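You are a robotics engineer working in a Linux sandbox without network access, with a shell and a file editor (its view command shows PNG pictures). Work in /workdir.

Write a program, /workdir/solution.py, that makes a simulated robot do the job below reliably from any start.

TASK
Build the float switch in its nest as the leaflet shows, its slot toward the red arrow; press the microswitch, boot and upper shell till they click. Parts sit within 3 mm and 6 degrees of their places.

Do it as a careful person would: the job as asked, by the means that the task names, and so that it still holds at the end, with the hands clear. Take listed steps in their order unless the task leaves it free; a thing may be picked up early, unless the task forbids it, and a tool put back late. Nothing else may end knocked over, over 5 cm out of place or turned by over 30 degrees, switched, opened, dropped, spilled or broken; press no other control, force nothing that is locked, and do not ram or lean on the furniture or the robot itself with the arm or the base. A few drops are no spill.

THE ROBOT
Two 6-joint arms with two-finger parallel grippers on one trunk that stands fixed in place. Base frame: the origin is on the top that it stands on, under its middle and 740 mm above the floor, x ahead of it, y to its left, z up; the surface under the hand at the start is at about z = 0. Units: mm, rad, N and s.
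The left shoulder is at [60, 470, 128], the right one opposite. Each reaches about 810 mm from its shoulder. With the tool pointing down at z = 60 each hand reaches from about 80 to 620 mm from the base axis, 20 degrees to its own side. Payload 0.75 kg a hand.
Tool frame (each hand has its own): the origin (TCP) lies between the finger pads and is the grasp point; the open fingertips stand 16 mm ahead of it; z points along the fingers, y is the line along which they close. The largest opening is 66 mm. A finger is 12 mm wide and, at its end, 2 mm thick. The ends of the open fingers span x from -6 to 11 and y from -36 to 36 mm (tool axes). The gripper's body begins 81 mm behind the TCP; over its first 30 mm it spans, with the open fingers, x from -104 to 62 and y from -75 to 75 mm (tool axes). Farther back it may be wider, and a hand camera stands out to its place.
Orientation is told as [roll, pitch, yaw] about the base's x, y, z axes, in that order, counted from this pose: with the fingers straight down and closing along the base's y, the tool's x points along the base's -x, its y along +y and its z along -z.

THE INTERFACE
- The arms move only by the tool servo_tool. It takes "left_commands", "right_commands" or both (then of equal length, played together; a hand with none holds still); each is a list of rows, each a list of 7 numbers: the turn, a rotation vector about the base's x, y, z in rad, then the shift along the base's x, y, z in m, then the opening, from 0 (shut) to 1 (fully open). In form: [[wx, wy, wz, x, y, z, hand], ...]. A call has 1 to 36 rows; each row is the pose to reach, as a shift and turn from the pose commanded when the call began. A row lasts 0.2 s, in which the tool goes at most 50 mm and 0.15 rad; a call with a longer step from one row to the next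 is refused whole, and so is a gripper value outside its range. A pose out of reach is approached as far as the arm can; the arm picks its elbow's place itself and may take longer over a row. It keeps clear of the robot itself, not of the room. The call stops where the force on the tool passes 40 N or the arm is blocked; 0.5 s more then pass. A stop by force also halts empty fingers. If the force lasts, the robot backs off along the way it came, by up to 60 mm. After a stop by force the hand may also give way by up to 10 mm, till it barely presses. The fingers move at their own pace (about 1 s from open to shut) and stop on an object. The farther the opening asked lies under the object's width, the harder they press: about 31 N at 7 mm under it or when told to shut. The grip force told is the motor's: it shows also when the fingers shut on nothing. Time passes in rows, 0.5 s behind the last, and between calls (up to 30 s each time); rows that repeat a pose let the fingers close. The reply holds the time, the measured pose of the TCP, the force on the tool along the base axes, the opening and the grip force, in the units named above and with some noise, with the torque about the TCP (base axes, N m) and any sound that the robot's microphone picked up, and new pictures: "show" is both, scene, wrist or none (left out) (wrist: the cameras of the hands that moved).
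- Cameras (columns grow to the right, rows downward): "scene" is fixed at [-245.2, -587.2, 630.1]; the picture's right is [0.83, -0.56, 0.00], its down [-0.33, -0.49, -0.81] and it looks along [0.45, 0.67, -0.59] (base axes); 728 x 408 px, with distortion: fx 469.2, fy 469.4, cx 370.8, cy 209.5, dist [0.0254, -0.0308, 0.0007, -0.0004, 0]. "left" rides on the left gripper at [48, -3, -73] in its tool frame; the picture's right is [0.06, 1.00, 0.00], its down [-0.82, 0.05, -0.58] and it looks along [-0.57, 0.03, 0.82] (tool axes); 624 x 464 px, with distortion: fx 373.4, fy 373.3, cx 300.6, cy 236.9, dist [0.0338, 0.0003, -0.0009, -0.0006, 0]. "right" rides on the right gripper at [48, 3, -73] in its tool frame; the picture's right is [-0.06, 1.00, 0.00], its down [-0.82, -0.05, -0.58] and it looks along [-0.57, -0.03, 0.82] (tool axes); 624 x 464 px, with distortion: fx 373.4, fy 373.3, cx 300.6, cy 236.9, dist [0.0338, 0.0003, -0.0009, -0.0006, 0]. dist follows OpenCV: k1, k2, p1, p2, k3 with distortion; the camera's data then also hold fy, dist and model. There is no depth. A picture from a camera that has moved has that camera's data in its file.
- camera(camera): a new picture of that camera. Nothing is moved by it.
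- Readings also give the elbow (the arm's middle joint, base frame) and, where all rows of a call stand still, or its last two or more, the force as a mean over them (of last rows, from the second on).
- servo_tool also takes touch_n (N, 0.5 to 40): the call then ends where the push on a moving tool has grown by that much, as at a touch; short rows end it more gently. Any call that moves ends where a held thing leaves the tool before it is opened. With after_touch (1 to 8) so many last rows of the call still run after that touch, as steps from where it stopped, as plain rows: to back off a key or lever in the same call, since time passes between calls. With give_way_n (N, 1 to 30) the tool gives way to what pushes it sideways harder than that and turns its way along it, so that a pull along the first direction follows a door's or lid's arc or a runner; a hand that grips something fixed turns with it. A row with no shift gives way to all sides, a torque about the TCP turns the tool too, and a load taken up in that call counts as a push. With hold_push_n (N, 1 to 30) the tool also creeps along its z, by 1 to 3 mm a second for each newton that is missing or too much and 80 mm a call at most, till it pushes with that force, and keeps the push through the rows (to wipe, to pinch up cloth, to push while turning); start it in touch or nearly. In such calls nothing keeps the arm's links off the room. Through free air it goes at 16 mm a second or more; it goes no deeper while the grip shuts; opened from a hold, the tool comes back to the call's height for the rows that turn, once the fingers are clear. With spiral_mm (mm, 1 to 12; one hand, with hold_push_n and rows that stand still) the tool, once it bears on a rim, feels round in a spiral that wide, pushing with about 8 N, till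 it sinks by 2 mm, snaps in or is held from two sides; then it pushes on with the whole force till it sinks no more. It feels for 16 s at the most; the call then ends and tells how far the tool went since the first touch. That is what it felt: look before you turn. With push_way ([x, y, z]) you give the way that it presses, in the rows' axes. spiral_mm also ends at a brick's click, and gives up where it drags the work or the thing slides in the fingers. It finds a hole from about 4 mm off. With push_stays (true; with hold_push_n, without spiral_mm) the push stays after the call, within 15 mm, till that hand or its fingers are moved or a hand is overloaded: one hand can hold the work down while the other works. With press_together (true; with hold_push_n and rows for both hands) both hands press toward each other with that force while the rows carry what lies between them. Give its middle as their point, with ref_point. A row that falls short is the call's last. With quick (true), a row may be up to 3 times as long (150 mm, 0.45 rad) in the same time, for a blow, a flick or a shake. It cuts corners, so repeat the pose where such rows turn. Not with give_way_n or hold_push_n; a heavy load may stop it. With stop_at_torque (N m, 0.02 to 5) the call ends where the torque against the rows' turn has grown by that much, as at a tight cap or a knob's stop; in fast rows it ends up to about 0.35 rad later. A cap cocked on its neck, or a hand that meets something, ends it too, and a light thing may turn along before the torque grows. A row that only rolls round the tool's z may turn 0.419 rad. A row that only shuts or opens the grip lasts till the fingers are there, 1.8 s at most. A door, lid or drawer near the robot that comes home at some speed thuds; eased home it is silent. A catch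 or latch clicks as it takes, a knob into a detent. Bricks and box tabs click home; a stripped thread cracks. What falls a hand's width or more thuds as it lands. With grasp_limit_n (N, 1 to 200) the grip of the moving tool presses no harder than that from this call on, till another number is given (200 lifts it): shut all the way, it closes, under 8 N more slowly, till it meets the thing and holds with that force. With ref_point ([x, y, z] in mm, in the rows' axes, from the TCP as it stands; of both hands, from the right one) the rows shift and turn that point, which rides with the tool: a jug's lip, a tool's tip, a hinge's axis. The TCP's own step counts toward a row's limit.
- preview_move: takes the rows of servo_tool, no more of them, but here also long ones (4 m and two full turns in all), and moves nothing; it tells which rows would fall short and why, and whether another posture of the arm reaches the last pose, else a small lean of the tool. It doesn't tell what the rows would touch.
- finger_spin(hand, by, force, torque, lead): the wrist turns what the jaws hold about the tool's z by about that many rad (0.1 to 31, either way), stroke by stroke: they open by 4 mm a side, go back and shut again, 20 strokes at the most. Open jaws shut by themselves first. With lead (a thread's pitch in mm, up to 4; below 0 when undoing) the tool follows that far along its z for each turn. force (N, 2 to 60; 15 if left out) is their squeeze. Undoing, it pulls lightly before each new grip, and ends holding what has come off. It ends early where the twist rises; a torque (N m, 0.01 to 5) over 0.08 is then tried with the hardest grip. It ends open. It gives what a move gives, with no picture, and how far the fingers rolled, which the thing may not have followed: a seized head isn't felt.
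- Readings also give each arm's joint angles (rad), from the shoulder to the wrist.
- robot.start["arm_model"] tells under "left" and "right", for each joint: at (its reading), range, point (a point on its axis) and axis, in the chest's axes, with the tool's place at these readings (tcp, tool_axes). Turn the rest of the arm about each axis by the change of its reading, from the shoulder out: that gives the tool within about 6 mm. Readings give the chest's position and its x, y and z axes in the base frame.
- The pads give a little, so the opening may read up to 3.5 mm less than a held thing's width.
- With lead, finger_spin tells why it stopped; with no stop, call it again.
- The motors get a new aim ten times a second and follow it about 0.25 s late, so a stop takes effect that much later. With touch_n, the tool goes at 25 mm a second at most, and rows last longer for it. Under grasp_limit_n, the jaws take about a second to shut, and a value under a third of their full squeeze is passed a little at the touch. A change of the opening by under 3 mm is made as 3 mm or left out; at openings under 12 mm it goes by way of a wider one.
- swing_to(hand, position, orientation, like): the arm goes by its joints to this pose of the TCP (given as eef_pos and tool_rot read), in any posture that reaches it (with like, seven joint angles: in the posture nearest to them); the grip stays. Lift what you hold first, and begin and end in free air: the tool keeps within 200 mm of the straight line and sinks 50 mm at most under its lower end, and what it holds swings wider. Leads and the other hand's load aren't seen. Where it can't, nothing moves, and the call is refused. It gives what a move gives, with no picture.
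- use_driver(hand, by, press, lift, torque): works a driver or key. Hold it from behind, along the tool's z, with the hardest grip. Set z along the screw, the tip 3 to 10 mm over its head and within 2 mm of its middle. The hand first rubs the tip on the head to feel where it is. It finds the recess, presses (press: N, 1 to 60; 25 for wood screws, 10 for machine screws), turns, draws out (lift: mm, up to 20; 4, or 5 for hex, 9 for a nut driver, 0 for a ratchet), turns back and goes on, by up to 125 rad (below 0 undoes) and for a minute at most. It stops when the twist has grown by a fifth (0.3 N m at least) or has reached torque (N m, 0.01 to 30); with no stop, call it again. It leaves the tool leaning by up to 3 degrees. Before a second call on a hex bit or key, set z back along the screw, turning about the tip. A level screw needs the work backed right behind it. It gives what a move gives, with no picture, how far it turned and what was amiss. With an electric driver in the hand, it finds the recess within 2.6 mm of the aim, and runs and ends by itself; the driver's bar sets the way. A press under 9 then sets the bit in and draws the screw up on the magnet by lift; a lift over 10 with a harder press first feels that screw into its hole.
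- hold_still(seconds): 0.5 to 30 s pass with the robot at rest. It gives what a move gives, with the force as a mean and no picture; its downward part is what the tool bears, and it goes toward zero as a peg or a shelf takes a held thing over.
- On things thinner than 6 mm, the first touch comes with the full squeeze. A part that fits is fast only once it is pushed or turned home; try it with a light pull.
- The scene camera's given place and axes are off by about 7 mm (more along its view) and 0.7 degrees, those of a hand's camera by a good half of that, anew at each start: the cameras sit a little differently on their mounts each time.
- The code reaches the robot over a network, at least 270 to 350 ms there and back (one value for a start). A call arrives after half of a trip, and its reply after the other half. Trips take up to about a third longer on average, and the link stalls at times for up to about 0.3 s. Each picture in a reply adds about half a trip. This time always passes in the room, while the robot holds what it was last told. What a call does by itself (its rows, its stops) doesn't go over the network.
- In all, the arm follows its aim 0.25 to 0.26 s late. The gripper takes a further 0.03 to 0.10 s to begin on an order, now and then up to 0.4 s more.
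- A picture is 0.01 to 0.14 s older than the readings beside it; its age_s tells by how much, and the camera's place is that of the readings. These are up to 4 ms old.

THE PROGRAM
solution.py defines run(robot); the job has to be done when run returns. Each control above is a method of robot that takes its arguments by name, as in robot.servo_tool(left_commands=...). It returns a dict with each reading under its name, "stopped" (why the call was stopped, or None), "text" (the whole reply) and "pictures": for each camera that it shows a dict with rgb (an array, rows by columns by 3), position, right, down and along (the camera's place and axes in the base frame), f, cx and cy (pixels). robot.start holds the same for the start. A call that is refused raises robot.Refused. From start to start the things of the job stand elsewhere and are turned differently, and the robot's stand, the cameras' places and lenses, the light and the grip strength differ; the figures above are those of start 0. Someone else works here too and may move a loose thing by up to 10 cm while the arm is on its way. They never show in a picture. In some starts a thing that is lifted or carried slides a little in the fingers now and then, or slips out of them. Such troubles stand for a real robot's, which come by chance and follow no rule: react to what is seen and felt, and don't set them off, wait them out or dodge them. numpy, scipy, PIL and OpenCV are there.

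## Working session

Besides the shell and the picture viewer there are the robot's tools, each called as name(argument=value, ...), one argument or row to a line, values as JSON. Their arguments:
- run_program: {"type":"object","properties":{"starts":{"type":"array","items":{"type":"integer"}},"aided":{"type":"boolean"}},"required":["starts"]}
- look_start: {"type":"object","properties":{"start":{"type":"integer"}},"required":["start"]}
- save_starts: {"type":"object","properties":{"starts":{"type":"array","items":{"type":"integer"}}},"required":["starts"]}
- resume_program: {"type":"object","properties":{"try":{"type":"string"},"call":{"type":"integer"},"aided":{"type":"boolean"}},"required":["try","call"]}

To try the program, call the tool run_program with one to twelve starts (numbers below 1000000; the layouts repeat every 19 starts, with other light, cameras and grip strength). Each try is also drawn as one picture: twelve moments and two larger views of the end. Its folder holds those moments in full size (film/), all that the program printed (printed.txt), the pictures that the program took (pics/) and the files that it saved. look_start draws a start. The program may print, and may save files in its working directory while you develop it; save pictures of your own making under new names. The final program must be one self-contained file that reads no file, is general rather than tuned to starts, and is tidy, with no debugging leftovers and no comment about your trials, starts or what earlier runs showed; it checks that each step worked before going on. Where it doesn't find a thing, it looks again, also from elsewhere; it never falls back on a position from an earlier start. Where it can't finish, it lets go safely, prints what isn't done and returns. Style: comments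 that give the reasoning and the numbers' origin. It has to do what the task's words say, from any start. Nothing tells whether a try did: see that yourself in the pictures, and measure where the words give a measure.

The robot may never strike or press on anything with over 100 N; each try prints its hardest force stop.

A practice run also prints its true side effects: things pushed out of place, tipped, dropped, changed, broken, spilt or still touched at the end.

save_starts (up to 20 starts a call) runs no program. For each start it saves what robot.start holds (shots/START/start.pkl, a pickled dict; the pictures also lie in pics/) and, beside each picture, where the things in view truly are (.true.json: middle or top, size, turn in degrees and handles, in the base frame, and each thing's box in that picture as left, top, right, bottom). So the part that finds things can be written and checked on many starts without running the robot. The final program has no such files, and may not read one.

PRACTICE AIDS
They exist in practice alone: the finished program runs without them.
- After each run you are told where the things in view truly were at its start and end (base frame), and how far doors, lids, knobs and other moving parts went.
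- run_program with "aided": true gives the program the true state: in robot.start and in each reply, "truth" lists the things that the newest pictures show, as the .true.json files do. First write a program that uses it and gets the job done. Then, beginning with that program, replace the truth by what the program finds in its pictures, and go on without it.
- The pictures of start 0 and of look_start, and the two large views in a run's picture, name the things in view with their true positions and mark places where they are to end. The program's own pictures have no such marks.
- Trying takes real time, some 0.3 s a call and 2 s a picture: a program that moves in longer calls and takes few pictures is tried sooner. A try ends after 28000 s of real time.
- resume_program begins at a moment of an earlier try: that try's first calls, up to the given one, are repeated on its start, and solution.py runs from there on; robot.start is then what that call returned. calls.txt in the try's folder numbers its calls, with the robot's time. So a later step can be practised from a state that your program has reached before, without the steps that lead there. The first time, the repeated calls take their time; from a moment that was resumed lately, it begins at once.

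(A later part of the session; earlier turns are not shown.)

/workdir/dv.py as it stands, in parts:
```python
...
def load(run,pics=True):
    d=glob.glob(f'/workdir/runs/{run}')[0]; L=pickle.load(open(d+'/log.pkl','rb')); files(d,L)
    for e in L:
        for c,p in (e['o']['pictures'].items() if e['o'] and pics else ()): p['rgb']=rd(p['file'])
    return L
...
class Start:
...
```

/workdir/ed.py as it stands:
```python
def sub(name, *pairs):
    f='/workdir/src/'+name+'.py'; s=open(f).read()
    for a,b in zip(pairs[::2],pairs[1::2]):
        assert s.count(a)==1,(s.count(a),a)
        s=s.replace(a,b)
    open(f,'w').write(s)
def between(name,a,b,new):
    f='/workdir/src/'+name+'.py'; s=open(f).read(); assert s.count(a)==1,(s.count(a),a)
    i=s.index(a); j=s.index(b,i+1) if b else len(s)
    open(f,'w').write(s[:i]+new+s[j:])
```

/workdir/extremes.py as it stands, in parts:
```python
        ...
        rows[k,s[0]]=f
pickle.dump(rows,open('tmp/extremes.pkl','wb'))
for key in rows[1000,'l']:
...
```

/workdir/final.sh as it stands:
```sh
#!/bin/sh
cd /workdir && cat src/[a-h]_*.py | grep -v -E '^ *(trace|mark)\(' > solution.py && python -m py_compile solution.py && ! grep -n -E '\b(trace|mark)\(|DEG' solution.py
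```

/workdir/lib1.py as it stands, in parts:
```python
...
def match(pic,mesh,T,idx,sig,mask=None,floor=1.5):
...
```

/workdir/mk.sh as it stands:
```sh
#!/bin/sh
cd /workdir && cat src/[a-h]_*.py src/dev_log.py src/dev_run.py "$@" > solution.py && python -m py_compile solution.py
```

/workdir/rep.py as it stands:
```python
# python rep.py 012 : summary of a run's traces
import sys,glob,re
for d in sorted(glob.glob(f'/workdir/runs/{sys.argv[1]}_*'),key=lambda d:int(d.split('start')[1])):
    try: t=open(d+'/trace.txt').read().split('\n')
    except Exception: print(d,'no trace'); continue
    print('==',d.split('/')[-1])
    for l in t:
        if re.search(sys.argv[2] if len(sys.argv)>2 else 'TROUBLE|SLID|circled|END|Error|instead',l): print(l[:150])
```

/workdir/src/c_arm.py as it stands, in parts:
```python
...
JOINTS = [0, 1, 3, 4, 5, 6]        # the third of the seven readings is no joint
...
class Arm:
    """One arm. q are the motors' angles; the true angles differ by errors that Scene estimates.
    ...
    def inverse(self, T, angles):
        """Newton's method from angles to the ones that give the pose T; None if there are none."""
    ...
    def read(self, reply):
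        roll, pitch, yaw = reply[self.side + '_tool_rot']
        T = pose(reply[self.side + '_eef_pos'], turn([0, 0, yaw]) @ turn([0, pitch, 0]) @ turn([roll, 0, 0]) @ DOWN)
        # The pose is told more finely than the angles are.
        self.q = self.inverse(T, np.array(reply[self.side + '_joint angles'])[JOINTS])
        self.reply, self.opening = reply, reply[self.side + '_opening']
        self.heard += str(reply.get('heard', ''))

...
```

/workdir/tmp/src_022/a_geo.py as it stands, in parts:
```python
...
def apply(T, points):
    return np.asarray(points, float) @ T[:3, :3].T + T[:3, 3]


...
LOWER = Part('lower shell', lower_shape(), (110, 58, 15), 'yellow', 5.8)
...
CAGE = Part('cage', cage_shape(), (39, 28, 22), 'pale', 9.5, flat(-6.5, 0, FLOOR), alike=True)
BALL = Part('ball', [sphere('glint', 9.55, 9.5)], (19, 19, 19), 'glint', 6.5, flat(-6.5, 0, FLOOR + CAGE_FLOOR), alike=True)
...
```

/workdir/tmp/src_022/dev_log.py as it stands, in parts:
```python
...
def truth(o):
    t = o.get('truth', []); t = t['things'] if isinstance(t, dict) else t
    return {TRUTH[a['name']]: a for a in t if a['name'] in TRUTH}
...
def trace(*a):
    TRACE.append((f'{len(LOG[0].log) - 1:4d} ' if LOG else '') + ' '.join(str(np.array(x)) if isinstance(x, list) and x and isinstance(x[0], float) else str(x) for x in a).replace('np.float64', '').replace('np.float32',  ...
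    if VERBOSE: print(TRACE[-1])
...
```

```bash
cd /workdir && python - <<'E'
from ed import *
sub('c_arm','''        # The pose is told more finely than the angles are.
        self.q = self.inverse(T, np.array(reply[self.side + '_joint angles'])[JOINTS])
''','''        # The pose is told more finely than the angles are, but doesn't fix those of a stretched arm.
        told = np.array(reply[self.side + '_joint angles'])[JOINTS]
        finer = self.inverse(T, told)
        self.q = finer if finer is not None and abs(finer - told).max() < 0.01 else told
''')
E
python - <<'E'
from dv import *
# how far do the two differ in logged runs?
m=[]
for run in sorted(glob.glob('runs/022*')):
    L=load(run.split('/')[1],False); A=[Arm.__new__(Arm) for _ in 'lr']
    L[0]['o']['pictures']['left']['rgb']=None
    A=[Arm(Start(L),s) for s in ('left','right')]
    for e in L[1:]:
        for a in A:
            if e['o'] and a.side+'_eef_pos' in e['o']:
                a.read(e['o']); m.append(abs(a.q-np.array(e['o'][a.side+'_joint angles'])[JOINTS]).max())
print(np.percentile(m,[0,1,50,99,100])*1000)
E
./mk.sh; python extremes.py
```

```text
[0.2 0.6 1.5 3.5 7. ]
ok med 1.000  lo [('1000l', 1.0), ('1000r', 1.0), ('1001l', 1.0), ('1001r', 1.0)]  hi [('1198l', 1.0), ('1198r', 1.0), ('1199l', 1.0), ('1199r', 1.0)]
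score med 0.990  lo [('1139l', 0.91), ('1156l', 0.93), ('1063l', 0.94), ('1101l', 0.94)]  hi [('1171r', 1.0), ('1185r', 1.0), ('1187l', 1.0), ('1190r', 1.0)]
mx med -0.161  lo [('1156l', -7.591), ('1036r', -7.431), ('1149r', -7.309), ('1178r', -7.091)]  hi [('1166l', 6.195), ('1197l', 6.375), ('1006l', 7.009), ('1023r', 7.456)]
my med 0.710  lo [('1121l', -5.808), ('1176r', -5.644), ('1027l', -5.6), ('1004r', -5.169)]  hi [('1040l', 7.604), ('1173r', 7.721), ('1003r', 8.024), ('1142l', 8.297)]
mz med -1.778  lo [('1110r', -18.249), ('1119l', -16.554), ('1078r', -14.636), ('1055r', -13.695)]  hi [('1193r', 8.926), ('1176l', 10.12), ('1031l', 10.579), ('1139l', 16.773)]
mrot med 0.245  lo [('1120r', 0.026), ('1110r', 0.03), ('1042r', 0.053), ('1076l', 0.059)]  hi [('1068r', 0.595), ('1197l', 0.608), ('1015l', 0.669), ('1066l', 0.837)]
green med 0.201  lo [('1156l', 0.167), ('1069l', 0.169), ('1075l', 0.17), ('1091l', 0.17)]  hi [('1113r', 0.239), ('1024r', 0.24), ('1194r', 0.24), ('1002r', 0.242)]
warm med -0.064  lo [('1091r', -0.251), ('1022r', -0.219), ('1174l', -0.192), ('1001r', -0.191)]  hi [('1183r', 0.062), ('1008l', 0.102), ('1173r', 0.106), ('1026r', 0.112)]
bright med 4.987  lo [('1196r', 4.515), ('1096l', 4.72), ('1006r', 4.728), ('1017r', 4.728)]  hi [('1128r', 5.2), ('1075l', 5.21), ('1073l', 5.212), ('1173l', 5.214)]
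noise med 0.863  lo [('1126l', 0.391), ('1163l', 0.426), ('1042r', 0.437), ('1181r', 0.441)]  hi [('1064r', 1.692), ('1014r', 1.726), ('1009l', 1.761), ('1042l', 1.963)]
sharp med 0.175  lo [('1035l', 0.135), ('1189r', 0.135), ('1092r', 0.135), ('1137l', 0.136)]  hi [('1155l', 0.21), ('1159r', 0.21), ('1080l', 0.211), ('1140l', 0.214)]
clip med 0.003  lo [('1002r', 0.0), ('1004r', 0.0), ('1005l', 0.0), ('1006l', 0.0)]  hi [('1008l', 0.215), ('1175l', 0.222), ('1150r', 0.229), ('1188r', 0.272)]
f med 373.400  lo [('1000l', 373.4), ('1000r', 373.4), ('1001l', 373.4), ('1001r', 373.4)]  hi [('1198l', 373.4), ('1198r', 373.4), ('1199l', 373.4), ('1199r', 373.4)]
k1 med 0.034  lo [('1000l', 0.034), ('1000r', 0.034), ('1001l', 0.034), ('1001r', 0.034)]  hi [('1198l', 0.034), ('1198r', 0.034), ('1199l', 0.034), ('1199r', 0.034)]
chest med 0.141  lo [('1000l', 0.0), ('1000r', 0.0), ('1026l', 0.0), ('1026r', 0.0)]  hi [('1180l', 0.332), ('1180r', 0.332), ('1104l', 0.332), ('1104r', 0.332)]
ctilt med 0.000  lo [('1000l', 0.0), ('1000r', 0.0), ('1001l', 0.0), ('1001r', 0.0)]  hi [('1198l', 0.0), ('1198r', 0.0), ('1199l', 0.0), ('1199r', 0.0)]
```

```bash
cd /workdir && python - <<'E'
from ed import *
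sub('c_arm',"abs(finer - told).max() < 0.01 else","abs(finer - told).max() < 0.03 else")
import pickle
rows=pickle.load(open('tmp/extremes.pkl','rb'))
v=sorted((float(f['off']),f'{k}{s}') for (k,s),f in rows.items() if 'off' in f); print(len(v),v[len(v)//2],v[-10:])
E
./mk.sh
```

```text
284 (16.873345048413913, '1182l') [(28.821314287629434, '1182r'), (28.851331299128837, '1171l'), (29.299275570250664, '1019l'), (29.366562718662536, '1009l'), (29.46149936659777, '1049r'), (29.90912318647105, '1163r'), (30.118129529520033, '1037l'), (30.30838355493885, '1071r'), (30.775950947369072, '1014r'), (31.276240410653934, '1052r')]
```

run_program(
  starts=[65,1189,1110,1139,1156,1091,1026,1196,1173,1042,1188,1035],
  aided=true,
)

```text
start 65: the program ran to its end; ended at 797 s after 248 calls; force stops 0; side effects: none; picture: runs/035_start65/film.png
truly, at the start (base frame, mm): lower float shell middle [42.0, 141.0, 8.0], turned 5.0 degrees; ballast weight middle [294.0, 206.0, 12.0], turned -115.0 degrees; ball cage middle [186.0, 86.0, 11.0], turned 4.0 degrees; steel ball middle [84.0, 14.0, 10.0], turned 72.0 degrees; microswitch middle [310.0, 66.0, 6.0], turned -160.0 degrees; cable boot middle [270.0, -236.0, 11.0], turned -159.0 degrees; upper float shell middle [120.0, -204.0, 16.0], turned 109.0 degrees; float switch leaflet middle [486.0, 42.0, 133.0], turned -78.0 degrees
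truly, at the end (base frame, mm): lower float shell middle [190.0, -30.0, 16.0], turned -90.0 degrees; microswitch middle [190.0, -53.0, 22.0], turned -90.0 degrees; cable boot middle [190.0, -80.0, 23.0], turned -90.0 degrees; upper float shell middle [190.0, -30.0, 33.0], turned -90.0 degrees; float switch leaflet middle [486.0, 42.0, 133.0], turned -78.0 degrees
The float switch is built.
 248 END cpu 110 clock 797.1 pics 141

start 1189: the program ran to its end; ended at 764 s after 229 calls; force stops 0; side effects: none; picture: runs/035_start1189/film.png
truly, at the start (base frame, mm): lower float shell middle [340.0, -69.0, 8.0], turned 88.0 degrees; ballast weight middle [198.0, 7.0, 12.0], turned 65.0 degrees; ball cage middle [271.0, 161.0, 11.0], turned -5.0 degrees; steel ball middle [255.0, -90.0, 18.0], turned -41.0 degrees; microswitch middle [145.0, -157.0, 6.0], turned 176.0 degrees; cable boot middle [230.0, -302.0, 11.0], turned -107.0 degrees; upper float shell middle [10.0, -135.0, 16.0], turned -96.0 degrees; float switch leaflet middle [534.0, -91.0, 133.0], turned -100.0 degrees
truly, at the end (base frame, mm): lower float shell middle [240.0, -130.0, 16.0], turned -90.0 degrees; ballast weight middle [241.0, -92.0, 24.0], turned 90.0 degrees; ball cage middle [240.0, -124.0, 23.0], turned -90.0 degrees; steel ball middle [240.0, -125.0, 25.0], turned 49.0 degrees; microswitch middle [240.0, -153.0, 22.0], turned -90.0 degrees; cable boot middle [240.0, -180.0, 23.0], turned -90.0 degrees; upper float shell middle [240.0, -130.0, 33.0], turned -90.0 degrees; float switch leaflet middle [534.0, -91.0, 133.0], turned -100.0 degrees
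Trying again: the right arm stopped short: stopped in row 7 (right hand): the held thing left the tool; the commanded pose is now the measured one.
The float switch is built.
 229 END cpu 108 clock 763.7 pics 130

start 1110: the program ran to its end; ended at 791 s after 246 calls; force stops 0; side effects: none; picture: runs/035_start1110/film.png
truly, at the start (base frame, mm): lower float shell middle [42.0, 141.0, 8.0], turned 5.0 degrees; ballast weight middle [294.0, 206.0, 12.0], turned -115.0 degrees; ball cage middle [186.0, 86.0, 11.0], turned 4.0 degrees; steel ball middle [84.0, 14.0, 10.0], turned 72.0 degrees; microswitch middle [310.0, 66.0, 6.0], turned -160.0 degrees; cable boot middle [270.0, -236.0, 11.0], turned -159.0 degrees; upper float shell middle [120.0, -204.0, 16.0], turned 109.0 degrees; float switch leaflet middle [486.0, 42.0, 133.0], turned -78.0 degrees
truly, at the end (base frame, mm): lower float shell middle [190.0, -30.0, 16.0], turned -90.0 degrees; ball cage middle [190.0, -23.0, 23.0], turned 90.0 degrees; microswitch middle [190.0, -52.0, 22.0], turned -90.0 degrees; cable boot middle [190.0, -80.0, 23.0], turned -90.0 degrees; upper float shell middle [190.0, -30.0, 33.0], turned -90.0 degrees; float switch leaflet middle [486.0, 42.0, 133.0], turned -78.0 degrees
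The float switch is built.
 246 END cpu 108 clock 790.6 pics 140

start 1139: the program ran to its end; ended at 603 s after 180 calls; force stops 0; side effects: none; picture: runs/035_start1139/film.png
truly, at the start (base frame, mm): lower float shell middle [219.0, 170.0, 8.0], turned -172.0 degrees; ballast weight middle [404.0, 231.0, 12.0], turned -7.0 degrees; ball cage middle [197.0, 0.0, 11.0], turned 178.0 degrees; steel ball middle [240.0, 102.0, 10.0], turned -131.0 degrees; microswitch middle [407.0, 23.0, 6.0], turned -178.0 degrees; upper float shell middle [168.0, -97.0, 16.0], turned -69.0 degrees; float switch leaflet middle [565.0, 43.0, 133.0], turned -90.0 degrees
truly, at the end (base frame, mm): lower float shell middle [290.0, -30.0, 16.0], turned -90.0 degrees; ballast weight middle [291.0, 8.0, 24.0], turned 90.0 degrees; ball cage middle [290.0, -24.0, 23.0], turned 90.0 degrees; steel ball middle [290.0, -23.0, 25.0], turned 138.0 degrees; microswitch middle [290.0, -53.0, 22.0], turned -90.0 degrees; cable boot middle [290.0, -80.0, 23.0], turned -90.0 degrees; upper float shell middle [290.0, -30.0, 33.0], turned -90.0 degrees
The float switch is built.
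 180 END cpu 97 clock 602.5 pics 109

start 1156: the program ran to its end; ended at 646 s after 197 calls; force stops 0; side effects: none; picture: runs/035_start1156/film.png
truly, at the start (base frame, mm): lower float shell middle [250.0, 221.0, 8.0], turned -29.0 degrees; ballast weight middle [276.0, 306.0, 12.0], turned -81.0 degrees; ball cage middle [197.0, 18.0, 11.0], turned 86.0 degrees; steel ball middle [292.0, 197.0, 22.0], turned 171.0 degrees; microswitch middle [311.0, -116.0, 6.0], turned -88.0 degrees; cable boot middle [297.0, -308.0, 11.0], turned -102.0 degrees; upper float shell middle [202.0, -93.0, 16.0], turned 150.0 degrees; float switch leaflet middle [453.0, 147.0, 133.0], turned -91.0 degrees
truly, at the end (base frame, mm): lower float shell middle [291.0, 21.0, 16.0], turned -90.0 degrees; ballast weight middle [291.0, 59.0, 24.0], turned 90.0 degrees; ball cage middle [290.0, 28.0, 23.0], turned 90.0 degrees; steel ball middle [290.0, 29.0, 25.0], turned 79.0 degrees; microswitch middle [291.0, -2.0, 22.0], turned -90.0 degrees; cable boot middle [291.0, -29.0, 23.0], turned -90.0 degrees; upper float shell middle [291.0, 21.0, 33.0], turned -90.0 degrees; float switch leaflet middle [453.0, 147.0, 133.0], turned -91.0 degrees
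Trying again: the right arm stopped short: stopped in row 5 (right hand): the held thing left the tool; the commanded pose is now the measured one.
The float switch is built.
 197 END cpu 112 clock 645.5 pics 118

start 1091: the program ran to its end; ended at 770 s after 247 calls; force stops 0; side effects: none; picture: runs/035_start1091/film.png
truly, at the start (base frame, mm): lower float shell middle [42.0, 141.0, 8.0], turned 5.0 degrees; ballast weight middle [294.0, 206.0, 12.0], turned -115.0 degrees; ball cage middle [186.0, 86.0, 11.0], turned 4.0 degrees; steel ball middle [84.0, 14.0, 10.0], turned 72.0 degrees; microswitch middle [310.0, 66.0, 6.0], turned -160.0 degrees; cable boot middle [270.0, -236.0, 11.0], turned -159.0 degrees; upper float shell middle [120.0, -204.0, 16.0], turned 109.0 degrees; float switch leaflet middle [486.0, 42.0, 133.0], turned -78.0 degrees
truly, at the end (base frame, mm): lower float shell middle [190.0, -30.0, 16.0], turned -90.0 degrees; ball cage middle [190.0, -23.0, 23.0], turned 90.0 degrees; microswitch middle [190.0, -52.0, 22.0], turned -90.0 degrees; cable boot middle [190.0, -80.0, 23.0], turned -91.0 degrees; upper float shell middle [190.0, -30.0, 33.0], turned -90.0 degrees; float switch leaflet middle [486.0, 42.0, 133.0], turned -78.0 degrees
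The float switch is built.
 247 END cpu 116 clock 770.3 pics 143

start 1026: the program ran to its end; ended at 668 s after 214 calls; force stops 0; side effects: none; picture: runs/035_start1026/film.png
truly, at the start (base frame, mm): lower float shell middle [295.0, 298.0, 8.0], turned 148.0 degrees; ballast weight middle [144.0, 75.0, 12.0], turned -133.0 degrees; ball cage middle [314.0, 195.0, 11.0], turned 143.0 degrees; steel ball middle [375.0, 87.0, 10.0], turned 2.0 degrees; microswitch middle [116.0, -96.0, 6.0], turned -163.0 degrees; cable boot middle [152.0, -3.0, 11.0], turned -58.0 degrees; upper float shell middle [128.0, -251.0, 16.0], turned -153.0 degrees; float switch leaflet middle [545.0, 31.0, 133.0], turned -92.0 degrees
truly, at the end (base frame, mm): lower float shell middle [240.0, 20.0, 16.0], turned -90.0 degrees; ballast weight middle [240.0, 59.0, 24.0], turned 90.0 degrees; ball cage middle [240.0, 27.0, 23.0], turned 90.0 degrees; steel ball middle [241.0, 29.0, 25.0], turned 94.0 degrees; microswitch middle [240.0, -2.0, 22.0], turned -90.0 degrees; cable boot middle [240.0, -30.0, 23.0], turned -90.0 degrees; upper float shell middle [240.0, 20.0, 33.0], turned -90.0 degrees
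Trying again: the weight is not to be seen where it was.
The float switch is built.
 214 END cpu 86 clock 667.4 pics 125

start 1196: the program ran to its end; ended at 614 s after 186 calls; force stops 0; side effects: none; picture: runs/035_start1196/film.png
truly, at the start (base frame, mm): lower float shell middle [219.0, 170.0, 8.0], turned -172.0 degrees; ballast weight middle [404.0, 231.0, 12.0], turned -7.0 degrees; ball cage middle [197.0, 0.0, 11.0], turned 178.0 degrees; steel ball middle [240.0, 102.0, 10.0], turned -131.0 degrees; microswitch middle [407.0, 23.0, 6.0], turned -178.0 degrees; cable boot middle [254.0, -131.0, 11.0], turned 170.0 degrees; upper float shell middle [168.0, -97.0, 16.0], turned -69.0 degrees; float switch leaflet middle [565.0, 43.0, 133.0], turned -90.0 degrees
truly, at the end (base frame, mm): lower float shell middle [290.0, -29.0, 16.0], turned -90.0 degrees; ballast weight middle [289.0, 10.0, 24.0], turned 90.0 degrees; ball cage middle [289.0, -22.0, 23.0], turned 90.0 degrees; steel ball middle [290.0, -24.0, 25.0], turned 139.0 degrees; microswitch middle [290.0, -52.0, 22.0], turned -90.0 degrees; cable boot middle [290.0, -79.0, 23.0], turned -90.0 degrees; upper float shell middle [290.0, -29.0, 33.0], turned -90.0 degrees
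The float switch is built.
 186 END cpu 94 clock 613.5 pics 115

start 1173: the program ran to its end; ended at 581 s after 190 calls; force stops 0; side effects: none; picture: runs/035_start1173/film.png
truly, at the start (base frame, mm): lower float shell middle [264.0, 173.0, 8.0], turned 109.0 degrees; ballast weight middle [388.0, 3.0, 12.0], turned -12.0 degrees; ball cage middle [400.0, -200.0, 11.0], turned 49.0 degrees; steel ball middle [310.0, -255.0, 10.0], turned 37.0 degrees; microswitch middle [227.0, -383.0, 6.0], turned 54.0 degrees; cable boot middle [385.0, -369.0, 11.0], turned -137.0 degrees; upper float shell middle [96.0, -124.0, 16.0], turned 23.0 degrees; float switch leaflet middle [574.0, -166.0, 133.0], turned -95.0 degrees
truly, at the end (base frame, mm): lower float shell middle [290.0, -80.0, 16.0], turned -90.0 degrees; ballast weight middle [289.0, -41.0, 24.0], turned 90.0 degrees; ball cage middle [290.0, -74.0, 23.0], turned 90.0 degrees; steel ball middle [289.0, -76.0, 25.0], turned 135.0 degrees; microswitch middle [290.0, -103.0, 22.0], turned -91.0 degrees; cable boot middle [289.0, -130.0, 23.0], turned -90.0 degrees; upper float shell middle [290.0, -80.0, 33.0], turned -90.0 degrees; float switch leaflet middle [574.0, -166.0, 133.0], turned -95.0 degrees
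The float switch is built.
 190 END cpu 83 clock 581.1 pics 120

start 1042: the program ran to its end; ended at 650 s after 207 calls; force stops 0; side effects: none; picture: runs/035_start1042/film.png
truly, at the start (base frame, mm): lower float shell middle [250.0, 221.0, 8.0], turned -29.0 degrees; ballast weight middle [276.0, 306.0, 12.0], turned -81.0 degrees; ball cage middle [197.0, 18.0, 11.0], turned 86.0 degrees; steel ball middle [292.0, 197.0, 22.0], turned 171.0 degrees; microswitch middle [311.0, -116.0, 6.0], turned -88.0 degrees; cable boot middle [297.0, -308.0, 11.0], turned -102.0 degrees; upper float shell middle [202.0, -93.0, 16.0], turned 150.0 degrees; float switch leaflet middle [453.0, 147.0, 133.0], turned -91.0 degrees
truly, at the end (base frame, mm): lower float shell middle [290.0, 20.0, 16.0], turned -90.0 degrees; ballast weight middle [290.0, 59.0, 24.0], turned 90.0 degrees; ball cage middle [289.0, 27.0, 23.0], turned 90.0 degrees; steel ball middle [289.0, 27.0, 25.0], turned -97.0 degrees; microswitch middle [290.0, -2.0, 22.0], turned -90.0 degrees; cable boot middle [290.0, -30.0, 23.0], turned -90.0 degrees; upper float shell middle [290.0, 20.0, 33.0], turned -90.0 degrees; float switch leaflet middle [453.0, 147.0, 133.0], turned -91.0 degrees
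Trying again: the left arm stopped short: stopped in row 8 (left hand): the held thing left the tool; the commanded pose is now the measured one.
Trying again: the weight is not to be seen where it was.
The float switch is built.
 207 END cpu 111 clock 649.6 pics 126

start 1188: the program ran to its end; ended at 614 s after 191 calls; force stops 0; side effects: none; picture: runs/035_start1188/film.png
truly, at the start (base frame, mm): lower float shell middle [207.0, 284.0, 8.0], turned -179.0 degrees; ballast weight middle [267.0, 185.0, 12.0], turned -66.0 degrees; ball cage middle [346.0, 153.0, 11.0], turned 79.0 degrees; steel ball middle [388.0, 37.0, 10.0], turned 15.0 degrees; microswitch middle [287.0, -148.0, 6.0], turned 18.0 degrees; cable boot middle [250.0, -235.0, 11.0], turned 112.0 degrees; upper float shell middle [360.0, -155.0, 16.0], turned -84.0 degrees; float switch leaflet middle [532.0, -81.0, 133.0], turned -93.0 degrees
truly, at the end (base frame, mm): lower float shell middle [290.0, 20.0, 16.0], turned -90.0 degrees; ballast weight middle [290.0, 59.0, 24.0], turned -90.0 degrees; ball cage middle [291.0, 27.0, 23.0], turned -90.0 degrees; steel ball middle [290.0, 27.0, 25.0], turned 105.0 degrees; microswitch middle [290.0, -2.0, 22.0], turned -90.0 degrees; cable boot middle [290.0, -30.0, 23.0], turned -90.0 degrees; upper float shell middle [290.0, 20.0, 33.0], turned -90.0 degrees; float switch leaflet middle [532.0, -81.0, 133.0], turned -93.0 degrees
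The float switch is built.
 191 END cpu 106 clock 613.7 pics 117

start 1035: the program ran to its end; ended at 639 s after 199 calls; force stops 0; side effects: none; picture: runs/035_start1035/film.png
truly, at the start (base frame, mm): lower float shell middle [145.0, 45.0, 8.0], turned -118.0 degrees; ballast weight middle [376.0, 31.0, 12.0], turned -86.0 degrees; ball cage middle [214.0, 262.0, 11.0], turned 88.0 degrees; steel ball middle [300.0, 192.0, 10.0], turned -111.0 degrees; microswitch middle [346.0, 191.0, 6.0], turned 77.0 degrees; cable boot middle [99.0, -68.0, 11.0], turned 42.0 degrees; upper float shell middle [184.0, -235.0, 16.0], turned 151.0 degrees; float switch leaflet middle [587.0, -62.0, 133.0], turned -96.0 degrees
truly, at the end (base frame, mm): lower float shell middle [290.0, 21.0, 16.0], turned -90.0 degrees; ballast weight middle [290.0, 60.0, 24.0], turned -90.0 degrees; ball cage middle [290.0, 27.0, 23.0], turned 90.0 degrees; steel ball middle [290.0, 27.0, 25.0], turned 160.0 degrees; microswitch middle [290.0, -2.0, 22.0], turned -90.0 degrees; cable boot middle [290.0, -29.0, 23.0], turned -90.0 degrees; upper float shell middle [290.0, 21.0, 33.0], turned -90.0 degrees
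The float switch is built.
 199 END cpu 108 clock 638.9 pics 126
```

```bash
cd /workdir; rm -rf tmp/src_035; cp -r src tmp/src_035; cat ballpos.py; for r in 021 022 035; do python ballpos.py $r; done; python rep.py 035 'ball in cage|roll' | cut -c1-200 | head -90
```

```text
from dv import *
for d in sorted(glob.glob(f'/workdir/runs/{sys.argv[1]}_*'),key=lambda d:int(d.split('start')[1])):
    L=load(d.split('/')[-1],False); out=[]; last=None
    for e in L:
        t=truth(e['o']) if e['o'] and e['o']['pictures'] else {}
        if BALL in t and CAGE in t:
            d3=np.array(t[BALL]['centre'])-t[CAGE]['centre']
            if norm(d3[:2])<10 and d3[2]<18 and (d3[1],d3[2])!=last: out.append(f"{e['i']}{e['tag'][:7]}:{d3[1]:.0f}"+(f"@{d3[2]:.0f}" if d3[2]>3 else '')); last=(d3[1],d3[2])
    print(d.split('/')[-1],' '.join(out))
021_start35 104in ball:2@9 105in ball:1@9 106in ball:2@10 107in ball:0@9 109in ball:0 142in micr:1
021_start36 170in ball:0@9 172in ball:-1 244check b:1 264in uppe:2
021_start37 98in ball:0@9 100in ball:0 147in micr:-1 166in boot:-2 174check b:-1
021_start38 105in ball:1@10 106in ball:0@11 108in ball:-1 181in boot:-2 189check b:-1
021_start39 110in ball:-1@9 112in ball:0 173in boot:-1 181check b:1 192in uppe:2
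021_start40 98in ball:-1@11 100in ball:-1 145in micr:0 154in boot:-1 169check b:1
021_start41 114in ball:1@11 116in ball:1 168in boot:0
021_start42 161in ball:1@10 163in ball:1 205in micr:0 218in boot:1 220in boot:0 260in uppe:-1
021_start43 103in ball:1@11 104in ball:-3@8 105in ball:-1@10 107in ball:-1 148in boot:0 157in boot:-1
021_start44 107in ball:1@10 110in ball:1 155in micr:0
021_start45 124in ball:1@11 127in ball:1 232in boot:0
021_start46 171in ball:1@10 173in ball:1 236in boot:0
022_start47 116in ball:1@11 118in ball:1 148in micr:0 184in boot:1 203in uppe:0
022_start48 94in ball:0@11 95in ball:-1@10 96in ball:0@10 97in ball:-1@11 99in ball:-1 143in micr:0 161in boot:-2 182in uppe:-1
022_start49 120in ball:1@9 122in ball:1 183in boot:0
022_start50 125in ball:1@9 127in ball:1 197in boot:0
022_start51 119in ball:2@11 121in ball:2 164in micr:3 183in boot:2 202check b:0
022_start52 100in ball:0@10 102in ball:1@9 103in ball:0@8 105in ball:0 138in micr:1 157in boot:0
022_start53 108in ball:-1@9 109in ball:1@8 111in ball:0 171in boot:-1 194in uppe:0
022_start54 121in ball:-1@10 123in ball:-1 152in micr:-2 176check b:0 195in uppe:1
022_start55 121in ball:-1@9 123in ball:0 188in boot:-1 207in uppe:0
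022_start56 122in ball:0@8 123in ball:0@9 124in ball:-1@10 126in ball:-1 188in boot:-2
022_start57 106in ball:1@11 107in ball:-1@11 108in ball:1@10 109in ball:0@10 111in ball:0
022_start58 117in ball:-1@10 119in ball:-2 193check b:0
035_start65 156in ball:-1@11 157in ball:0@10 159in ball:0
035_start1026 111in ball:0@11 112in ball:-1@11 114in ball:-1 156in micr:-2 195check b:1 213in uppe:2
035_start1035 109in ball:1@8 111in ball:2@12 113in ball:2 137in micr:1 144in micr:0 175in boot:1 198in uppe:0
035_start1042 119in ball:-3@9 120in ball:-1@8 121in ball:-1@9 123in ball:-1 156in micr:0
035_start1091 158in ball:-1@9 159in ball:1@11 161in ball:1 224in boot:0 246in uppe:1
035_start1110 151in ball:-1@10 152in ball:1@11 153in ball:1@9 154in ball:0@8 156in ball:0 203in micr:1 222in boot:0
035_start1139 90in ball:-1@9 92in ball:-1 158check b:0 179in uppe:1
035_start1156 107in ball:2@9 108in ball:0@10 110in ball:-1 166check b:1
035_start1173 99in ball:1@11 101in ball:2 170check b:-2
035_start1188 98in ball:1@12 99in ball:0@10 101in ball:0 158in boot:-1 159in boot:0
035_start1189 133in ball:0@10 135in ball:0 199in boot:-1
035_start1196 94in ball:2@8 95in ball:3@10 96in ball:1@10 97in ball:0@14 99in ball:-1 185in uppe:-2
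== 035_start65
 159     ball in cage 0.068 0.97 0.1 1.0
 227     ball in cage 0.071 0.95 -0.4 0.0
== 035_start1026
 114     ball in cage 0.049 0.82 1.2 3.0
 189     ball in cage 0.053 0.76 4.0 4.0
 192    roll [-0.5 -0.2  0.2 -0.4 -1.2  2.3] [-3.9  6.3  0.6]
 193    roll [-0.5 -0.2  0.2  0.5 -1.1  2.8] [-3.2  7.2 -2.2]
 194    roll [-0.2 -0.   0.2  0.2 -0.2 -0.2] [-0.5  0.8 -1.6]
 195     ball in cage 0.048 0.82 -1.2 0.0
== 035_start1035
 113     ball in cage 0.05 0.84 0.6 2.0
 177     ball in cage 0.048 0.78 1.0 1.0
== 035_start1042
 123     ball in cage 0.055 0.83 0.4 2.0
 178     ball in cage 0.058 0.78 2.0 2.0
 181    roll [-0.3 -0.2  0.2  1.8 -1.9  4.1] [-6.5 11.7 -2.8]
 182    roll [-0.4 -0.3 -0.   2.9  0.2  2.3] [ 2.1 -4.   0.1]
 183    roll [-0.2  0.   0.  -0.4 -0.2  1.8] [-2.4  4.7 -3.6]
 184     ball in cage 0.059 0.85 0.0 1.0
== 035_start1091
 161     ball in cage 0.058 0.87 -1.5 -2.0
 225     ball in cage 0.06 0.91 -0.7 -1.0
== 035_start1110
 156     ball in cage 0.057 0.9 -0.8 -1.0
 223     ball in cage 0.057 0.87 -0.5 -1.0
== 035_start1139
  92     ball in cage 0.062 0.9 1.3 3.0
 152     ball in cage 0.066 0.84 2.0 4.0
 155    roll [-0.2 -0.3 -0.   0.4 -0.4  2.4] [ 1.7 -4.8  2.6]
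 156    roll [-0.4 -0.1  0.1  0.3 -0.5  3. ] [ 2.9 -4.2  1. ]
 157    roll [ 0.   0.1 -0.3 -0.1  0.3  0.1] [ 3.7 -8.3  0.9]
 158     ball in cage 0.063 0.88 0.1 2.0
== 035_start1156
 110     ball in cage 0.05 0.77 2.0 2.0
 160     ball in cage 0.052 0.72 2.0 2.0
 163    roll [-0.3 -0.1 -0.1 -0.4 -1.5  2.5] [ 2.2 -6.   3.9]
 164    roll [-0.3 -0.1  0.1 -0.2  0.1  2.7] [ 2.4 -6.1  1.3]
 165    roll [-0.1 -0.   0.  -0.3  0.7  0.3] [-4.4  8.5 -2.7]
 166     ball in cage 0.05 0.78 -1.0 -1.0
 179     ball in cage 0.05 0.78 -1.0 -1.0
== 035_start1173
 101     ball in cage 0.048 0.78 -3.0 -3.0
 164     ball in cage 0.047 0.72 -4.0 -4.0
 167    roll [ 0.  -0.   0.1 -0.6 -0.2  2.5] [0.  0.  2.3]
 168    roll [ 0.3 -0.   0.3  0.5  0.7  2.6] [2.  4.5 2.3]
 169    roll [-0.1  0.   0.2 -0.9  0.3  0.1] [ 0.5  1.5 -2.4]
 170     ball in cage 0.05 0.79 1.0 1.0
== 035_start1188
 101     ball in cage 0.063 0.85 0.9 3.0
 172     ball in cage 0.064 0.88 0.8 2.0
== 035_start1189
 135     ball in cage 0.043 0.87 0.5 1.0
 209     ball in cage 0.042 0.87 1.1 2.0
== 035_start1196
  99     ball in cage 0.057 0.81 1.5 3.0
 166     ball in cage 0.055 0.83 1.7 3.0
```

```bash
cd /workdir && cat > ballacc.py <<'E'
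from dv import *
import re
rows=[]
for d in sorted(glob.glob('/workdir/runs/0*/trace.txt')):
    run=d.split('/')[-2]
    if run[:3] not in sys.argv[1:]: continue
    L=load(run,False)
    for l in open(d):
        m=re.match(r' *(\d+) +ball in cage (\S+) (\S+) (\S+) (\S+)',l)
        if m:
            i=int(m[1]); t=truth(L[i]['o'])
            if BALL in t and LOWER in t and CAGE in t:
                true=-(t[BALL]['centre'][1]-(t[LOWER]['centre'][1]+6.5+t[CAGE]['centre'][1])/2)
                rows.append((run,i,L[i]['tag'],*map(float,m.groups()[1:]),true))
pickle.dump(rows,open('tmp/ballacc.pkl','wb'))
np.set_printoptions(precision=2)
for tag in ('in ball','check ball'):
  for name,sel in (('fit',lambda r:r[4]>0.8),('disc',lambda r:r[4]<=0.8)):
    e=np.array([(r[5]-r[7],r[6]-r[7]) for r in rows if r[2]==tag and sel(r)])
    if len(e): print(tag,name,len(e),e.mean(0),e.std(0),e.min(0),e.max(0))
E
python ballacc.py 019 021 022 035; grep -n "def touch_ball" -A16 src/f_plan.py
```

```text
in ball fit 43 [0.36 1.34] [0.61 1.37] [-0.95 -2.25] [2.35 3.75]
in ball disc 5 [0.47 0.75] [1.41 1.7 ] [-1.25 -1.25] [2.75 2.75]
check ball fit 51 [0.25 1.21] [0.6  1.35] [-0.95 -2.25] [1.45 3.25]
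check ball disc 14 [0.63 0.96] [1.18 1.28] [-2.25 -2.25] [2.25 2.25]
211:    def touch_ball(self):
212-        """The move that has the shut fingertips on top of the ball in its cage."""
213-        moves = []
214-        for arm, spin in product(self.arms, (np.eye(4), HALF_TURN)):
215-            grip = spin @ pose(UP * BALL.size[2], DOWN) @ pose(-TIP)
216-            tool = self.bench.home(BALL) @ grip
217-            strain = self.strain(arm, tool, raised(tool, 30))
218-            moves += [Move(arm, BALL, grip, 0, 40, strain)] * (strain is not None)
219-        return cheapest(moves)
220-
221-    def plan(self, clear_away=False):
222-        """The best next move, or None. A part that is only to be cleared away doesn't go into the nest."""
223-        T = self.bench.things[self.part].pose
224-        rest, spots = self.same_rest(T), self.spots(T)
225-        if T[2, 2] < 0.7:
226-            move = self.stand_up(T, spots) or self.relay(self.carries(T, rest), rest, spots, self.stand_up)
227-        else:
```

```bash
cd /workdir && python - <<'E'
from dv import *
rows=pickle.load(open('tmp/ballacc.pkl','rb')); Ls={}; out=[]
for r in rows:
    L=Ls.get(r[0]) or Ls.setdefault(r[0],load(r[0],False)); F=L[r[1]].get('fits',[])
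    b=[f for f in F if f[0]=='ball']; l=[f for f in F if f[0]=='lower shell' and f[2]>0.6]
    if b and l:
        p=apply(inv(l[-1][1])@b[-1][1],BALL.middle)-apply(BALL.place,BALL.middle); out.append((r[4],p[0]-r[7],r[6]-r[7],p[1],p[2],r[0],r[1],r[2]))
for o in sorted(out)[:32]: print(*[round(x,2) if isinstance(x,float) else x for x in o])
a=np.array([o[:5] for o in out if o[0]>.8]); print(a.mean(0),a.std(0))
E
```

```text
0.49 1.39 2.25 2.86 -0.98 021_start39 175 check ball
0.72 -0.46 -2.25 0.59 -1.26 035_start1173 164 check ball
0.76 0.6 2.25 -0.1 -1.38 035_start1026 189 check ball
0.77 0.52 2.75 0.21 -1.21 022_start55 123 in ball
0.78 -0.83 -1.25 -0.33 -0.79 019_start33 219 in ball
0.78 -0.18 -1.25 0.4 -0.92 035_start1173 101 in ball
0.78 0.02 1.25 -1.09 -1.12 022_start54 170 check ball
0.78 0.54 1.75 0.07 -1.08 035_start1042 178 check ball
0.79 -0.4 -1.25 0.6 -0.92 035_start1173 170 check ball
0.79 0.23 1.25 1.17 -1.03 021_start36 244 check ball
0.79 1.02 2.25 0.72 -1.4 021_start36 238 check ball
0.8 -0.39 1.25 -0.5 -1.13 022_start54 176 check ball
0.8 0.3 1.25 0.83 -1.02 022_start56 190 check ball
0.8 0.32 2.25 0.76 -1.46 021_start36 172 in ball
0.81 -0.34 1.25 1.02 -1.16 022_start56 196 check ball
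0.81 0.49 2.25 0.01 -1.34 021_start37 168 check ball
0.81 0.56 2.25 0.19 -1.3 021_start37 174 check ball
0.81 0.81 2.25 0.59 -1.27 019_start24 163 check ball
0.81 1.31 2.25 -0.78 -1.25 019_start25 185 check ball
0.82 -0.66 -1.25 0.8 -0.56 021_start46 237 check ball
0.82 0.21 1.25 0.18 -1.15 035_start1026 195 check ball
0.82 0.32 2.25 0.06 -1.17 022_start55 190 check ball
0.82 0.49 2.25 -0.06 -1.02 035_start1026 114 in ball
0.82 0.91 2.25 -0.61 -0.95 019_start23 214 check ball
0.82 0.95 2.25 0.16 -1.28 021_start42 241 check ball
0.82 1.15 2.75 -0.13 -1.41 022_start57 188 check ball
0.83 -0.38 1.25 0.03 -0.81 035_start1042 123 in ball
0.83 -0.37 -1.25 -0.21 -0.73 019_start32 120 in ball
0.83 0.74 -0.25 -0.47 -0.82 019_start32 192 check ball
0.83 0.88 1.75 -0.67 -1.02 021_start40 169 check ball
0.84 -0.24 -1.25 -0.04 -0.97 021_start45 127 in ball
0.84 -0.05 1.25 -0.04 -1.1 021_start38 189 check ball
[ 0.9  0.3  1.3  0.  -0.8] [0.  0.6 1.3 0.5 0.4]
```

```bash
cd /workdir && python - <<'E'
from dv import *
np.set_printoptions(precision=2)
rows=pickle.load(open('tmp/ballacc.pkl','rb')); Ls={}; out=[]
for r in rows:
    L=Ls.get(r[0]) or Ls.setdefault(r[0],load(r[0],False)); F=L[r[1]].get('fits',[])
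    b=[f for f in F if f[0]=='ball']; l=[f for f in F if f[0]=='lower shell' and f[2]>0.6]
    if b and l and r[4]>.65:
        H=inv(l[-1][1]@BALL.place); p=apply(H@b[-1][1],BALL.middle); eye=H[:3,3]
        q=eye+(p-eye)*(eye[2]-9.5)/(eye[2]-p[2])
        out.append((np.sign(eye[0]),p[0]-r[7],q[0]-r[7],eye[0],eye[2],r[7]))
a=np.array(out)
for s in (1,-1): b=a[a[:,0]==s]; print(len(b),b.mean(0),b.std(0),b.min(0),b.max(0))
E
```

```text
28 [  1.    -0.31  -0.16  43.32 134.03  -0.29] [0.   0.43 0.41 4.53 6.21 0.97] [  1.    -1.    -0.72  35.35 121.21  -2.25] [  1.     0.74   1.02  55.1  146.98   2.25]
71 [ -1.     0.56   0.19 -44.26 135.44   0.26] [0.   0.47 0.45 2.94 5.65 0.83] [ -1.    -0.39  -0.78 -53.46 120.37  -1.25] [ -1.     1.67   1.22 -37.6  147.69   2.25]
```

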